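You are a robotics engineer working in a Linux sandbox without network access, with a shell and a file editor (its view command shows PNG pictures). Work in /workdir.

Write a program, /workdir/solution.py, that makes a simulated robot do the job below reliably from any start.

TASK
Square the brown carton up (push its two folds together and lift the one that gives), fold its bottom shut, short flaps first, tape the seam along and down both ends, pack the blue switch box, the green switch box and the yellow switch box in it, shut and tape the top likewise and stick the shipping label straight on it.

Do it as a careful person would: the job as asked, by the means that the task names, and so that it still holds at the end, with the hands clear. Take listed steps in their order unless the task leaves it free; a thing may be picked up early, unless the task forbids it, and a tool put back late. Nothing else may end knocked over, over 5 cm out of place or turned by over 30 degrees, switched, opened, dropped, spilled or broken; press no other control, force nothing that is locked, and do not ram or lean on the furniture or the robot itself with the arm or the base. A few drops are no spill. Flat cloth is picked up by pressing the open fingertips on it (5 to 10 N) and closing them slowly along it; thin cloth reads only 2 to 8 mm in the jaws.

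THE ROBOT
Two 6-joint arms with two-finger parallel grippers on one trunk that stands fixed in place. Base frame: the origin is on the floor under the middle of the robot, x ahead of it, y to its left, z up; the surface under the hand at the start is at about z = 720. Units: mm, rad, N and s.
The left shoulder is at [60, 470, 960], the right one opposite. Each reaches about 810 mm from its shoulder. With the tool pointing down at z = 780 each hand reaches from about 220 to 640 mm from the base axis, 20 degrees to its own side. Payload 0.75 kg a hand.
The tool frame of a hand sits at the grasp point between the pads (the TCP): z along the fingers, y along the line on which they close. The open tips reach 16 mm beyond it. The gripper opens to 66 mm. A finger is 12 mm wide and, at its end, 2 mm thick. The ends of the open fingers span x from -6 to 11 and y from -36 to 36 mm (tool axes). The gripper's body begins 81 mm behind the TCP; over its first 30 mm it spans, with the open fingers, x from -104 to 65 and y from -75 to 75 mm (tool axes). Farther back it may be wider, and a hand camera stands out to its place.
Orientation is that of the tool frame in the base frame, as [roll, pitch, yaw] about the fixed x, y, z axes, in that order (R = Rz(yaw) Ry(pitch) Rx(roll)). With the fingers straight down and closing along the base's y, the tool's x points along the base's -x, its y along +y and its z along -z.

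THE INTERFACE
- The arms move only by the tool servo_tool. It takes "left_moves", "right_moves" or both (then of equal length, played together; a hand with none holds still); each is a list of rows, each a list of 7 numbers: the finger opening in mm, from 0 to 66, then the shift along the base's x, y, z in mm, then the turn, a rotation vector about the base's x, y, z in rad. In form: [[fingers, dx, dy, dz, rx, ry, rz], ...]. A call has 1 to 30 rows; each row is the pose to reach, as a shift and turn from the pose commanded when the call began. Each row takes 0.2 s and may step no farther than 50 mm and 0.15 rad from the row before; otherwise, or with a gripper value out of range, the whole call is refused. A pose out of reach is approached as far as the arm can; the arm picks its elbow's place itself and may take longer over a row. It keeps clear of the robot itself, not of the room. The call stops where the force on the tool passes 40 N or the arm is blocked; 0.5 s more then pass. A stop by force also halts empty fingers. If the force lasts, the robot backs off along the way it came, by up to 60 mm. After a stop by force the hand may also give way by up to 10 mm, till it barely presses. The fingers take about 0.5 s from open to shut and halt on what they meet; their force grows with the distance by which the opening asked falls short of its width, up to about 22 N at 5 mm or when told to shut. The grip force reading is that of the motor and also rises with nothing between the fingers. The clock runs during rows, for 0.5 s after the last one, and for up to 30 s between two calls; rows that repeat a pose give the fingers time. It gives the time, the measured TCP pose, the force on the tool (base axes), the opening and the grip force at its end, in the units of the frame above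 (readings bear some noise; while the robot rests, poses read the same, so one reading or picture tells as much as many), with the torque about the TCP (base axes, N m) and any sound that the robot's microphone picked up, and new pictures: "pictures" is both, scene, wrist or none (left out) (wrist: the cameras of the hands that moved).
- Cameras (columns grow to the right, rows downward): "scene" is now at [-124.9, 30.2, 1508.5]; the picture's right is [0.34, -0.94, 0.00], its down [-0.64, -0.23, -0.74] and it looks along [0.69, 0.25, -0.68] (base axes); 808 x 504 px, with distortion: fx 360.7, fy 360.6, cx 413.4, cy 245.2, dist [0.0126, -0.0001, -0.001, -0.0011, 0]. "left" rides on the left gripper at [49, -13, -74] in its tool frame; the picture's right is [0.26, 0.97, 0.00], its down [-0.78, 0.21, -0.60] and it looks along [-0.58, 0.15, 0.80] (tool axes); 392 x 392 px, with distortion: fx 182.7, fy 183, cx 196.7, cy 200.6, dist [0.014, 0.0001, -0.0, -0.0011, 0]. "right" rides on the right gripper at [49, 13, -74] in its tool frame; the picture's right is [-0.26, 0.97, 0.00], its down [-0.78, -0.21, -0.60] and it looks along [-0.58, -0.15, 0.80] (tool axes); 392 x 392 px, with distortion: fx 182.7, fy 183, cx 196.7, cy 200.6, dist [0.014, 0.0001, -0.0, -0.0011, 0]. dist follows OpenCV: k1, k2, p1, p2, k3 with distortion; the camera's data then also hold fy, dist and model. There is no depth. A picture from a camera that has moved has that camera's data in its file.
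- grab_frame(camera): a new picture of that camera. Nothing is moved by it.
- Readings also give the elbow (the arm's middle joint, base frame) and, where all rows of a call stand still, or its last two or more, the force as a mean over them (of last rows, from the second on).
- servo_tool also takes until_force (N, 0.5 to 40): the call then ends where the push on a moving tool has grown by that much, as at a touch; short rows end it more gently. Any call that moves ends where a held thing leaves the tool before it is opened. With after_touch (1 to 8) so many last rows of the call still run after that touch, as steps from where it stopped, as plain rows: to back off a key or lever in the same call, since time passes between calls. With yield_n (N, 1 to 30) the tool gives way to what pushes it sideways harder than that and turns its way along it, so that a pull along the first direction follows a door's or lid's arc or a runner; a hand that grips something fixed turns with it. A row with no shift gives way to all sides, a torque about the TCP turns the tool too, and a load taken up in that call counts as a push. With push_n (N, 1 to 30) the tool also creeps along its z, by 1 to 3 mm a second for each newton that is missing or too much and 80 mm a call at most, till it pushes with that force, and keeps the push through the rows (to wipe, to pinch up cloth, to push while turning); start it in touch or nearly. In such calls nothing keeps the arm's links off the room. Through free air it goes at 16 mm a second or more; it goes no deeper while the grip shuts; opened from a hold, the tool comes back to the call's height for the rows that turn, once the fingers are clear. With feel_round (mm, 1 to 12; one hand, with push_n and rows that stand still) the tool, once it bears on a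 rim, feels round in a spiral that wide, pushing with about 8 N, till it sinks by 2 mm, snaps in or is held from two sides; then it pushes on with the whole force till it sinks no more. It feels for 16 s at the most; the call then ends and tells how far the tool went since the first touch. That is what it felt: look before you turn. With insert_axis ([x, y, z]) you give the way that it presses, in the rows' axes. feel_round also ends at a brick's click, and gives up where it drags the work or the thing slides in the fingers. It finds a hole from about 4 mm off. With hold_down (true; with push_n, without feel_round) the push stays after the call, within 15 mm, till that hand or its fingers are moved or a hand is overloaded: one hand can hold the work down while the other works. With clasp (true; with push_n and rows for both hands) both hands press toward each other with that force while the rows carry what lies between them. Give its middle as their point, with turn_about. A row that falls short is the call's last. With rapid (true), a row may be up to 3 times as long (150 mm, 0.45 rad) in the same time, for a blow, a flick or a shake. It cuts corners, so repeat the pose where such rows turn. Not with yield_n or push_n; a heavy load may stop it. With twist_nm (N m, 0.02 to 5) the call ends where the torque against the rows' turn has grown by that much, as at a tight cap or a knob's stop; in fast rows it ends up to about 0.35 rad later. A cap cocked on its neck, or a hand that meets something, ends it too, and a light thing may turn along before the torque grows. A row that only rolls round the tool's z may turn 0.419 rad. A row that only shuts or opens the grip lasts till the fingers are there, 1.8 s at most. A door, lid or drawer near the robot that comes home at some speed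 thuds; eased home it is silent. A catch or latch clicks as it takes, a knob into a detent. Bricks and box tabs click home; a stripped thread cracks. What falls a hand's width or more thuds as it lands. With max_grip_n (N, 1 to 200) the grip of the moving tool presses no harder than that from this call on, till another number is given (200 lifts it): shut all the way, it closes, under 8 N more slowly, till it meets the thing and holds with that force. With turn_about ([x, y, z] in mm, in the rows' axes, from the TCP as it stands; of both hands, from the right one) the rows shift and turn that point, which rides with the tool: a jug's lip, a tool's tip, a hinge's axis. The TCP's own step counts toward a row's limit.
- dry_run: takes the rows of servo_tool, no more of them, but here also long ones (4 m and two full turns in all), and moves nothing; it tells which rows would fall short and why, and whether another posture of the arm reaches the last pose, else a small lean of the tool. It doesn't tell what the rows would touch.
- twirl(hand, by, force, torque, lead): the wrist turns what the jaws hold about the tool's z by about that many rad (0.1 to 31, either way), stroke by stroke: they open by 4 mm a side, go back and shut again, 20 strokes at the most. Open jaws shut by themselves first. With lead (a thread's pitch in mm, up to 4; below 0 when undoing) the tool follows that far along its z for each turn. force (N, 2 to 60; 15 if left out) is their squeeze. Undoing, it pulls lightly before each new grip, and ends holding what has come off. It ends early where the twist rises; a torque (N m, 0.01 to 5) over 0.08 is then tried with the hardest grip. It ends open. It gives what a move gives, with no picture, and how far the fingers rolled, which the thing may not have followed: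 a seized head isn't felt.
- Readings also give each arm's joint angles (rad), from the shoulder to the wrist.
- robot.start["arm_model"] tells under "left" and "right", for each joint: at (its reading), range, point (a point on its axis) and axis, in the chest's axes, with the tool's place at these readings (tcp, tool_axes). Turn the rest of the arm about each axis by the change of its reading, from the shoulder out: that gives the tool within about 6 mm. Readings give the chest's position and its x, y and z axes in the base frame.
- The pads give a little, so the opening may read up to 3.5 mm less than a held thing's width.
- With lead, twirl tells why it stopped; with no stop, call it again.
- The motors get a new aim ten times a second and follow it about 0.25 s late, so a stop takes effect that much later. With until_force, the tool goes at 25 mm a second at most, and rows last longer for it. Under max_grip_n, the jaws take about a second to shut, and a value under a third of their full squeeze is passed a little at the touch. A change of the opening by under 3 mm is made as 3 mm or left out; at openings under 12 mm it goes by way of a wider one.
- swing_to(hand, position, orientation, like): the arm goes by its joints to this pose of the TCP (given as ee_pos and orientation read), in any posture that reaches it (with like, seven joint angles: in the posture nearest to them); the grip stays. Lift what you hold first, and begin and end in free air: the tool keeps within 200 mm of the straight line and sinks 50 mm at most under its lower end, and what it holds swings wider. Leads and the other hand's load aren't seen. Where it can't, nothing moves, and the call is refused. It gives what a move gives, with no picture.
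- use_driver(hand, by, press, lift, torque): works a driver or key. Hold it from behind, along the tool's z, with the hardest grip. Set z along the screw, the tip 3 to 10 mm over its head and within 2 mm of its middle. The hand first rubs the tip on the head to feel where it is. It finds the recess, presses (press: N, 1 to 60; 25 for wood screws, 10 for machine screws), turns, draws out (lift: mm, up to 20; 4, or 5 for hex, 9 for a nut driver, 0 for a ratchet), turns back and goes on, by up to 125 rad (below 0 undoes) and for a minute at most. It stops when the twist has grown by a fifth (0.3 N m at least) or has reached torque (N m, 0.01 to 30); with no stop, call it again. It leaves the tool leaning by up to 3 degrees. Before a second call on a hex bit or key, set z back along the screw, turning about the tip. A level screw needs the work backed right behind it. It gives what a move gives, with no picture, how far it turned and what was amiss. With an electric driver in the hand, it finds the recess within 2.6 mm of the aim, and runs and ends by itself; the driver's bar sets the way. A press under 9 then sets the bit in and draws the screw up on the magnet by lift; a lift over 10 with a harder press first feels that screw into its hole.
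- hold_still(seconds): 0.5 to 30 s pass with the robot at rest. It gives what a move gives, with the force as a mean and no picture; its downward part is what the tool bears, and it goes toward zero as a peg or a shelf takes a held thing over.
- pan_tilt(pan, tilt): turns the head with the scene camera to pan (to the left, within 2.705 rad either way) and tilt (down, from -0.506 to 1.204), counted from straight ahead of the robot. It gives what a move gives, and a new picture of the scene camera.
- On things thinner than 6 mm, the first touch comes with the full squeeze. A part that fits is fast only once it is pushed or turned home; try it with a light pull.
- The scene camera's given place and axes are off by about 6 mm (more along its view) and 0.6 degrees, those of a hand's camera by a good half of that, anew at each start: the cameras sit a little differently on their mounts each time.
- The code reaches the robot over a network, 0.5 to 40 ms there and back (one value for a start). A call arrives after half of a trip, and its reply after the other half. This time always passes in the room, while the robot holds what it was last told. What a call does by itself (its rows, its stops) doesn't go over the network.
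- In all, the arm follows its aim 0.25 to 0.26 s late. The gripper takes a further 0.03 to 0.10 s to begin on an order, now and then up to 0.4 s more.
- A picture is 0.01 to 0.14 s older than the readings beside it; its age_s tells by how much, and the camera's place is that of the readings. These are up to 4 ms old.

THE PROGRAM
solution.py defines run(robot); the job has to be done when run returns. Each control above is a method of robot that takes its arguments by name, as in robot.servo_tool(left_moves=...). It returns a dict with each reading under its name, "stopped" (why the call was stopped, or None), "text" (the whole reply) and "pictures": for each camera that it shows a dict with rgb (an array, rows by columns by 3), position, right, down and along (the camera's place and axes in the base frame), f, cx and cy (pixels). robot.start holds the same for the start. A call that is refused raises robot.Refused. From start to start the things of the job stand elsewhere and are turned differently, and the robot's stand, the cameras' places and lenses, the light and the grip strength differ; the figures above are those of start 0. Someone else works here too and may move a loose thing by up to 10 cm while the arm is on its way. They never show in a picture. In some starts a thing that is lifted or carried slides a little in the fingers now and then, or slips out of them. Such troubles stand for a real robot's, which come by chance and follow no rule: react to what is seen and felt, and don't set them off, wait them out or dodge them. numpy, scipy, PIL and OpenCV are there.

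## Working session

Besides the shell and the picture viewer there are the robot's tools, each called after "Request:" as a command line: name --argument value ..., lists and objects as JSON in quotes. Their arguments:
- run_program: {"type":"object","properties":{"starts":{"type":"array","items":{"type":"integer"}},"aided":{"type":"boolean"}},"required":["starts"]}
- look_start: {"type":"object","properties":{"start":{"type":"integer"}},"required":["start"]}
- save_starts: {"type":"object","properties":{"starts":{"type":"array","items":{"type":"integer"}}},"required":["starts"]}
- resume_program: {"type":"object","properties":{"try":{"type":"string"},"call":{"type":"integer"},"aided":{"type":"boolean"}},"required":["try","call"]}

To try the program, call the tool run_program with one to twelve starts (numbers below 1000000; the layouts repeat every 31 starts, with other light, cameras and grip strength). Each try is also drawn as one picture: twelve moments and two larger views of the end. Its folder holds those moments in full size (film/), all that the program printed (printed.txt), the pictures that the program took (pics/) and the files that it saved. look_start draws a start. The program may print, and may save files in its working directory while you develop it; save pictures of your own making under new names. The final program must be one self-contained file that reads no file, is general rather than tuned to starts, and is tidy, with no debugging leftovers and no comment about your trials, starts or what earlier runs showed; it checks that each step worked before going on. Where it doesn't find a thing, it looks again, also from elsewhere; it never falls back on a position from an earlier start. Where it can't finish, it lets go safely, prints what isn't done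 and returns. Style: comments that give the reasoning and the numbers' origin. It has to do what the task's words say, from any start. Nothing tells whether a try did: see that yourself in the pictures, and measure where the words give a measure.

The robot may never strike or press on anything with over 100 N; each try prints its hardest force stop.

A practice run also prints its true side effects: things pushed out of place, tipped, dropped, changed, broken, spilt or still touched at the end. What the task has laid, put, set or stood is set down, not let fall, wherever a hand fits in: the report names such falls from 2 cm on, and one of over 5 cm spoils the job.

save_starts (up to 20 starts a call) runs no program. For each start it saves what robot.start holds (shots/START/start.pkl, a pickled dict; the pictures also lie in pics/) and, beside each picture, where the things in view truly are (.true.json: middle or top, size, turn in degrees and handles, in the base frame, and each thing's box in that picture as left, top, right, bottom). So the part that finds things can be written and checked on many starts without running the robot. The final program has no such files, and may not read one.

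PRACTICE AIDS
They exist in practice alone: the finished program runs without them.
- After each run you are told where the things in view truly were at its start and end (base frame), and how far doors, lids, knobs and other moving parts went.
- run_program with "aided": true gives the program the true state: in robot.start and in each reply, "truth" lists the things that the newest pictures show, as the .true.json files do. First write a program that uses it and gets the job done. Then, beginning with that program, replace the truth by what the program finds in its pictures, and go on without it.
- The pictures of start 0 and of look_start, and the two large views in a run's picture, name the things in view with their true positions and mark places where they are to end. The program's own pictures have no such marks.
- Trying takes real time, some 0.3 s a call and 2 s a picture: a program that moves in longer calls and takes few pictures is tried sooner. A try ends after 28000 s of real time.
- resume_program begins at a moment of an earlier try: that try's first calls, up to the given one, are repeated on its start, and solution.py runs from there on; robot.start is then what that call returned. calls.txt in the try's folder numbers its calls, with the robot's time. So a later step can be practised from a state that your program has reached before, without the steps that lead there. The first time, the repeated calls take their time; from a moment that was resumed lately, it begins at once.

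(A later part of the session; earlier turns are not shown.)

View /workdir/v/m0.png

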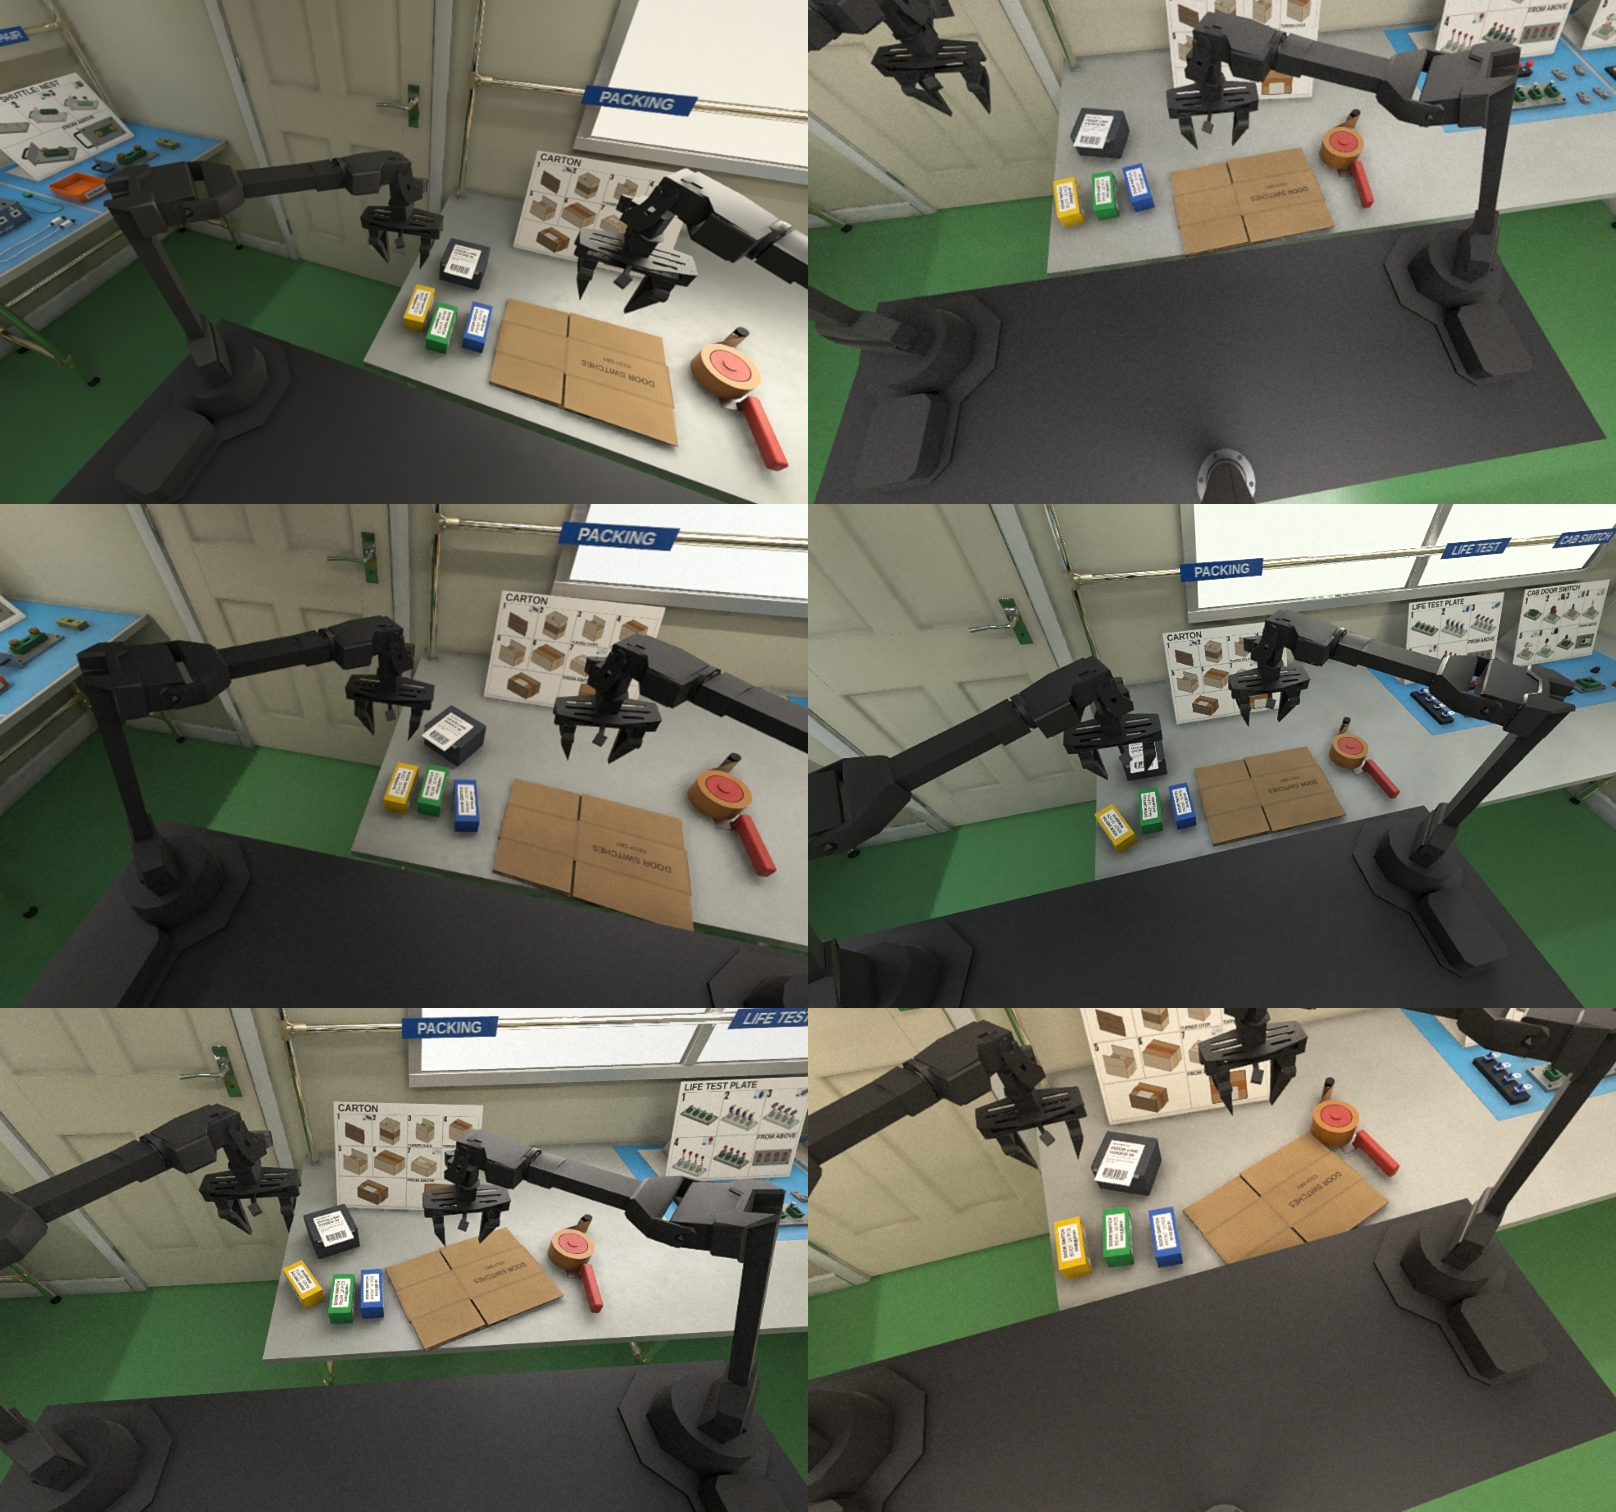

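View /workdir/v/m12.png

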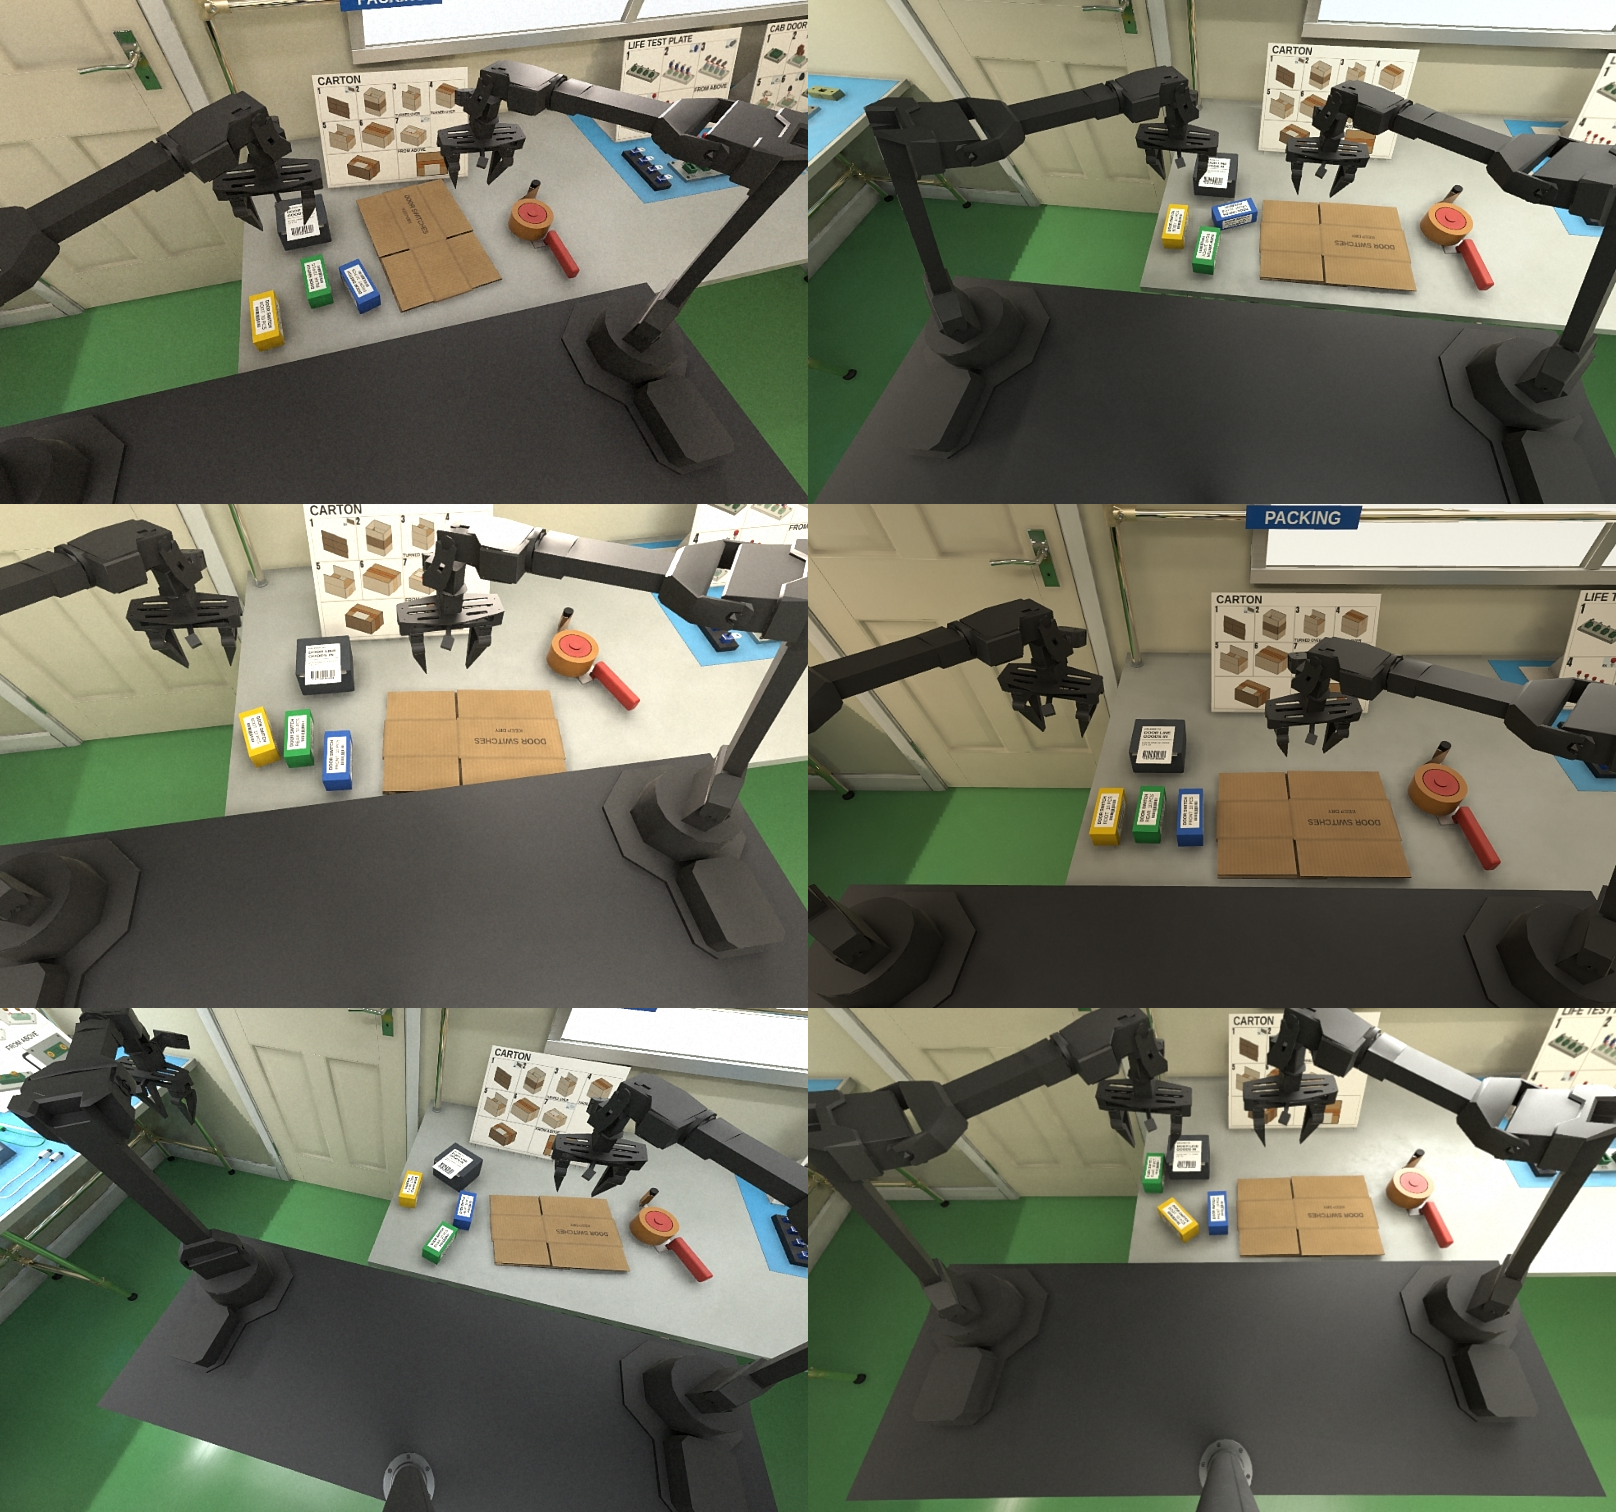

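```bash
mkdir -p /workdir/dev && cd /workdir && cat > solution.py <<'E'
import numpy as np, os, sys, time
from scipy.spatial.transform import Rotation as Rot
import cv2

def Rof(rpy): return Rot.from_euler('xyz', rpy).as_matrix()
def frame(z, xhint):
    z=np.array(z,float); z/=np.linalg.norm(z)
    x=np.array(xhint,float); x-=z*(x@z); x/=np.linalg.norm(x)
    return np.column_stack([x,np.cross(z,x),z])
def camframe(along, up):
    # tool rotation such that the right camera looks along 'along'
    pass
class Bot:
    def __init__(s,robot):
        s.r=robot; s.last=robot.start; s.g={'left':66,'right':66}
    def pose(s,h): return np.array(s.last[h+'_ee_pos'],float), Rof(s.last[h+'_orientation'])
    def go(s,h,p,R,pic='none',step=35,**kw):
        p0,R0=s.pose(h)
        d=np.array(p)-p0; rv=Rot.from_matrix(R@R0.T).as_rotvec()
        n=int(max(1,np.ceil(np.linalg.norm(d)/step),np.ceil(np.linalg.norm(rv)/0.12)))
        rows=[[s.g[h],*(d*k/n),*(rv*k/n)] for k in range(1,n+1)]
        rows=[[float(v) for v in r] for r in rows]
        t=time.time()
        s.last=s.r.servo_tool(**{h+'_moves':rows},pictures=pic,**kw)
        print(h,np.round(p),s.last[h+'_ee_pos'],s.last['stopped'],s.last[h+'_joint angles'],s.last[h+'_ft_force'],round(time.time()-t,2))
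        return s.last
def run(robot):
    print(os.getcwd(), os.listdir('.'), sys.version)
    print([m for m in dir(robot) if not m.startswith('_')])
    b=Bot(robot)
    r=robot.pan_tilt(pan=-0.2,tilt=0.9); print(r['text']); print(r.keys())
    # board: camera looks forward
    b.go('left',[330,450,1050],frame([0,0,-1],[-1,0,0]))
    Rb=frame([0.6,0.2,-0.75],[-0.75,0,-0.6])
    r=b.go('right',[600,-200,930],Rb,'both'); print(r['text'])
    r=b.go('right',[680,-200,900],frame([0.7,0.2,-0.6],[-0.6,0,-0.7]),'wrist')
    r=b.go('right',[680,-300,900],frame([0.7,0.2,-0.6],[-0.6,0,-0.7]),'wrist')
    r=b.go('right',[680,-120,900],frame([0.7,0.2,-0.6],[-0.6,0,-0.7]),'wrist')
    D=frame([0,0,-1],[-1,0,0])
    r=b.go('right',[400,-490,900],D,'both')
    r=b.go('right',[400,-490,830],D,'wrist')
    r=b.go('right',[480,-490,830],D,'wrist')
    r=b.go('right',[330,-490,830],D,'wrist')
    D2=frame([0,0,-1],[0,1,0])
    r=b.go('right',[480,-420,830],D2,'wrist')
    D3=frame([0,0,-1],[0,-1,0])
    r=b.go('right',[480,-500,900],D,'none')
    r=b.go('right',[480,-560,830],D3,'wrist')
    r=b.go('left',[470,150,880],D,'both')
    print(robot.dry_run(left_moves=[[66,0,-400,0,0,0,0]])['text'])
E
```

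```text
(no output)
```

Request:
run_program --starts '[15]' --aided true

```text
start 15: the program ran to its end; ended at 29 s after 15 calls; force stops 0; side effects: none; picture: runs/004_start15/film.png
truly, at the start (base frame, mm): blue switch box middle [373.0, 65.0, 743.0], turned 2.0 degrees; brown carton inside top [333.0, -100.0, 803.0], turned -90.0 degrees; green switch box middle [379.0, 151.0, 743.0], turned -1.0 degrees; yellow switch box middle [373.0, 237.0, 743.0], turned 1.0 degrees; shipping label middle [533.0, 150.0, 795.0], turned -90.0 degrees; brown carton left wall middle [378.0, -70.0, 728.0], turned to 2.0 degrees (shut 90.0, open 0.0); brown carton back wall middle [378.0, -260.0, 731.0], turned to 178.0 degrees (shut 90.0, open 0.0); brown carton front top flap middle [469.0, -100.0, 722.0], turned to 0.0 degrees (shut 90.0, open 0.0); brown carton left top flap middle [465.0, -70.0, 728.0], turned to 0.0 degrees (shut 90.0, open 0.0); brown carton left bottom flap middle [291.0, -70.0, 728.0], turned to 0.0 degrees (shut 90.0, open 0.0); brown carton front bottom flap middle [287.0, -100.0, 722.0], turned to 0.0 degrees (shut 90.0, open 0.0); brown carton back top flap middle [469.0, -260.0, 731.0], turned to 0.0 degrees (shut 90.0, open 0.0); brown carton back bottom flap middle [287.0, -260.0, 731.0], turned to 0.0 degrees (shut 90.0, open 0.0); label feeder middle [559.0, 150.0, 757.0], turned -90.0 degrees; red tape gun middle [412.0, -488.0, 749.0], turned 6.0 degrees; leaflet middle [817.0, -180.0, 853.0], turned -90.0 degrees
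truly, at the end (base frame, mm): brown carton middle [378.0, -100.0, 722.0], turned -90.0 degrees; blue switch box middle [373.0, 65.0, 743.0], turned 2.0 degrees; brown carton inside top [333.0, -100.0, 803.0], turned -90.0 degrees; green switch box middle [379.0, 151.0, 743.0], turned -1.0 degrees; yellow switch box middle [373.0, 237.0, 743.0], turned 1.0 degrees; shipping label middle [533.0, 150.0, 795.0], turned -90.0 degrees; red tape gun middle [412.0, -488.0, 749.0], turned 6.0 degrees; label feeder middle [559.0, 150.0, 757.0], turned -90.0 degrees; brown carton left top flap middle [465.0, -70.0, 728.0], turned to 0.0 degrees (shut 90.0, open 0.0); brown carton left wall middle [378.0, -70.0, 728.0], turned to 2.0 degrees (shut 90.0, open 0.0); brown carton right top flap middle [465.0, -290.0, 725.0], turned to -0.0 degrees (shut 90.0, open 0.0); brown carton front top flap middle [469.0, -100.0, 722.0], turned to 0.0 degrees (shut 90.0, open 0.0); brown carton right wall middle [378.0, -290.0, 725.0], turned to 2.0 degrees (shut 90.0, open 0.0); brown carton back top flap middle [469.0, -260.0, 731.0], turned to 0.0 degrees (shut 90.0, open 0.0); brown carton left bottom flap middle [291.0, -70.0, 728.0], turned to 0.0 degrees (shut 90.0, open 0.0); brown carton back wall middle [378.0, -260.0, 731.0], turned to 178.0 degrees (shut 90.0, open 0.0)
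truly, parts that move: brown carton left wall turns from 90 (shut) to 0 (open) degrees: 2 at the start, 2 to 2 on the way, 2 at the end; brown carton back wall turns from 90 (shut) to 0 (open) degrees: 178 at the start, 178 to 178 on the way, 178 at the end; brown carton front top flap turns from 90 (shut) to 0 (open) degrees: 0 at the start, 0 to 0 on the way, 0 at the end; brown carton left top flap turns from 90 (shut) to 0 (open) degrees: 0 at the start, 0 to 0 on the way, 0 at the end; brown carton left bottom flap turns from 90 (shut) to 0 (open) degrees: 0 at the start, 0 to 0 on the way, 0 at the end; brown carton front bottom flap turns from 90 (shut) to 0 (open) degrees: 0 at the start, 0 to 0 on the way, 0 at the end; brown carton back top flap turns from 90 (shut) to 0 (open) degrees: 0 at the start, 0 to 0 on the way, 0 at the end; brown carton back bottom flap turns from 90 (shut) to 0 (open) degrees: 0 at the start, 0 to 0 on the way, 0 at the end
[0.072, -0.284, 0.0, 1.901, 0.007, 1.524, 0.07] [3.3, 0.5, 0.2] 1.19
right [ 600 -200  930] [596.2, -202.5, 926.9] None [0.499, 0.499, 0.0, 1.459, -0.225, 0.513, 0.585] [-2.7, -0.2, 0.4] 2.87
time_s: 4.9
left_ee_pos: [331.9, 449.0, 1051.3]
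left_orientation: [-3.135, 0.002, 3.138]
left_ft_force: [2.4, -1.1, 0.3]
left_ft_torque: [0.01, -0.09, 0.01]
left_grip_width: 65.9
left_gripper_force: 0.1
left_joint angles: [0.072, -0.284, 0.0, 1.901, 0.007, 1.525, 0.066]
left_elbow: [33.1, 471.9, 1264.9]
right_ee_pos: [596.2, -202.5, 926.9]
right_orientation: [2.938, 0.663, -3.14]
right_ft_force: [-2.7, -0.2, 0.4]
right_ft_torque: [-0.04, 0.04, -0.03]
right_grip_width: 65.9
right_gripper_force: 0.1
right_joint angles: [0.499, 0.499, 0.0, 1.459, -0.225, 0.513, 0.585]
right_elbow: [232.1, -376.0, 1195.0]
right joints allow a turn about the tool's z of: [2.443, -3.665]
chest position: [-0.1, 0.2, 959.9]
chest axes: [[1.0, 0.0, 0.0], [0.0, 1.0, 0.0], [0.0, 0.0, 1.0]]
head pan, tilt: [-0.202, 0.902]
right [ 680 -200  900] [680.6, -199.1, 897.2] None [0.449, 0.749, 0.0, 1.213, -0.398, 0.335, 0.667] [-4.6, -2.0, 1.6] 1.42
right [ 680 -300  900] [682.4, -300.5, 888.8] None [0.262, 0.654, 0.0, 1.417, 0.068, 0.204, 0.096] [4.5, 1.5, -1.2] 1.36
right [ 680 -120  900] [678.0, -116.5, 912.1] None [0.585, 0.878, 0.0, 0.93, -0.499, 0.508, 0.812] [-4.8, -3.2, 0.6] 2.03
right [ 400 -490  900] [404.2, -489.8, 905.4] None [-0.061, 0.08, 0.0, 2.012, 0.007, 1.045, -0.054] [2.8, 0.1, -1.5] 3.96
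right [ 400 -490  830] [399.1, -490.6, 838.1] None [-0.059, 0.199, 0.0, 2.121, -0.003, 0.81, -0.061] [0.4, 0.5, 0.8] 1.4
right [ 480 -490  830] [474.8, -490.2, 825.2] None [-0.051, 0.433, 0.0, 1.792, 0.005, 0.93, -0.058] [-3.7, 0.0, 0.1] 1.37
right [ 330 -490  830] [334.1, -488.7, 829.8] None [-0.066, 0.065, 0.0, 2.36, -0.005, 0.726, -0.063] [3.0, 0.2, -1.3] 1.89
right [ 480 -420  830] [477.0, -423.4, 829.4] None [0.122, 0.438, 0.0, 1.765, -0.026, 0.958, 1.707] [-2.7, 0.0, 0.2] 3.89
right [ 480 -500  900] [479.9, -496.4, 889.7] None [-0.07, 0.353, 0.0, 1.672, 0.016, 1.159, -0.072] [-0.6, 0.0, -2.1] 3.96
right [ 480 -560  830] [483.4, -559.8, 843.0] None [-0.225, 0.449, 0.0, 1.693, 0.04, 1.018, -1.819] [-0.5, -0.1, 0.5] 3.65
left [470 150 880] [466.1, 153.9, 877.0] None [0.663, 0.651, 0.0, 1.21, -0.005, 1.292, 0.667] [-3.6, 3.4, 0.7] 4.3
left hand would fall short: row 1 (row 1: joint 2 at its end (1 is at the shoulder); short by 288.0 mm and 0.0 rad; no clear posture reaches the last pose from here)
```

```bash
cd /workdir/runs/004_start15; ls -R . | head -80; head -40 printed.txt; cat calls.txt | cut -c1-200
```

```text
.:
calls.txt
film
film.png
pics
printed.txt
solution.py

./film:
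00_0s.png
01_1s.png
02_1s.png
03_5s.png
04_12s.png
05_12s.png
06_20s.png
07_20s.png
08_26s.png
09_29s.png
10_29s.png
11_29s.png

./pics:
000_left.json
000_left.png
000_right.json
000_right.png
000_scene.json
000_scene.png
001_scene.json
001_scene.png
003_right.json
003_right.png
003_scene.json
003_scene.png
004_right.json
004_right.png
005_right.json
005_right.png
006_right.json
006_right.png
007_right.json
007_right.png
007_scene.json
007_scene.png
008_right.json
008_right.png
009_right.json
009_right.png
010_right.json
010_right.png
011_right.json
011_right.png
014_right.json
014_right.png
016_left.json
016_left.png
016_scene.json
016_scene.png
/workdir/runs/004_start15 ['.link', 'solution.py', 'printed.txt', 'pics'] 3.13.15 (main, Aug  5 2026, 12:25:43) [GCC 15.3.0]
['Refused', 'start']
time_s: 1.2
left_ee_pos: [384.0, 266.8, 997.8]
left_orientation: [3.133, -0.012, 3.14]
left_ft_force: [0.3, 0.1, 1.1]
left_ft_torque: [0.02, 0.08, 0.0]
left_grip_width: 65.9
left_gripper_force: 0.0
left_joint angles: [0.56, 0.105, 0.0, 1.649, 0.0, 1.403, 0.559]
left_elbow: [137.0, 422.2, 1251.9]
right_ee_pos: [385.8, -155.3, 952.2]
right_orientation: [-3.133, -0.012, -3.136]
right_ft_force: [0.7, 1.0, 0.8]
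right_ft_torque: [-0.03, 0.08, -0.04]
right_grip_width: 65.9
right_gripper_force: 0.1
right_joint angles: [0.766, 0.368, 0.0, 1.428, 0.003, 1.361, 0.761]
right_elbow: [178.1, -357.0, 1219.1]
chest position: [-0.1, 0.2, 959.9]
chest axes: [[1.0, 0.0, 0.0], [0.0, 1.0, 0.0], [0.0, 0.0, 1.0]]
head pan, tilt: [-0.202, 0.902]
dict_keys(['stopped', 'text', 'time_s', 'left_ee_pos', 'left_orientation', 'left_ft_force', 'left_ft_torque', 'left_grip_width', 'left_gripper_force', 'left_joint angles', 'left_elbow', 'right_ee_pos', 'right_orientation', 'right_ft_force', 'right_ft_torque', 'right_grip_width', 'right_gripper_force', 'right_joint angles', 'right_elbow', 'chest position', 'chest axes', 'head pan, tilt', 'truth', 'pictures'])
left [ 330  450 1050] [332.6, 449.1, 1051.4] None [0.072, -0.284, 0.0, 1.901, 0.007, 1.524, 0.07] [3.3, 0.5, 0.2] 1.19
right [ 600 -200  930] [596.2, -202.5, 926.9] None [0.499, 0.499, 0.0, 1.459, -0.225, 0.513, 0.585] [-2.7, -0.2, 0.4] 2.87
time_s: 4.9
left_ee_pos: [331.9, 449.0, 1051.3]
left_orientation: [-3.135, 0.002, 3.138]
left_ft_force: [2.4, -1.1, 0.3]
left_ft_torque: [0.01, -0.09, 0.01]
left_grip_width: 65.9
left_gripper_force: 0.1
left_joint angles: [0.072, -0.284, 0.0, 1.901, 0.007, 1.525, 0.066]
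left_elbow: [33.1, 471.9, 1264.9]
right_ee_pos: [596.2, -202.5, 926.9]
right_orientation: [2.938, 0.663, -3.14]
right_ft_force: [-2.7, -0.2, 0.4]
right_ft_torque: [-0.04, 0.04, -0.03]
right_grip_width: 65.9
right_gripper_force: 0.1
1 1.2 s pan_tilt
2 3.0 s servo_tool
3 4.9 s servo_tool
4 6.2 s servo_tool
5 7.4 s servo_tool
6 9.1 s servo_tool
7 12.5 s servo_tool
8 13.6 s servo_tool
9 14.9 s servo_tool
10 16.4 s servo_tool
11 19.8 s servo_tool
12 23.1 s servo_tool
13 26.5 s servo_tool
14 29.2 s servo_tool
15 29.3 s dry_run
```

```bash
cd /workdir; cat > mont.py <<'E'
#!/usr/bin/env python3
"""mont.py out cols scale files... (file[:x0,y0,x1,y1][@rot])"""
import sys,cv2,numpy as np,os
out,cols,sc=sys.argv[1],int(sys.argv[2]),float(sys.argv[3])
ims=[]
for f in sys.argv[4:]:
    rot=0
    if '@' in f: f,rot=f.split('@'); rot=int(rot)
    crop=None
    if ':' in f: f,crop=f.split(':'); crop=[int(v) for v in crop.split(',')]
    im=cv2.imread(f)
    if im is None: print('missing',f); continue
    if crop: im=im[crop[1]:crop[3],crop[0]:crop[2]]
    im=np.ascontiguousarray(np.rot90(im,rot))
    im=cv2.resize(im,None,fx=sc,fy=sc,interpolation=cv2.INTER_CUBIC if sc>1 else cv2.INTER_AREA)
    cv2.putText(im,os.path.basename(f)[:-4],(3,12),cv2.FONT_HERSHEY_SIMPLEX,0.42,(0,255,255),1)
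    ims.append(im)
H=max(i.shape[0] for i in ims);W=max(i.shape[1] for i in ims)
rows=(len(ims)+cols-1)//cols
M=np.zeros((H*rows,W*cols,3),np.uint8)
for k,i in enumerate(ims): M[k//cols*H:k//cols*H+i.shape[0],k%cols*W:k%cols*W+i.shape[1]]=i
cv2.imwrite(out,M)
E
chmod +x mont.py; P=runs/004_start15/pics; ./mont.py v/a.png 2 2 $P/003_right.png@2 $P/004_right.png@2 $P/005_right.png@2 $P/006_right.png@2;  ./mont.py v/b.png 3 1.4 $P/007_right.png@2 $P/008_right.png@2 $P/009_right.png@2 $P/010_right.png@2 $P/011_right.png@2 $P/014_right.png@2 $P/016_left.png@2
```

```text
(no output)
```

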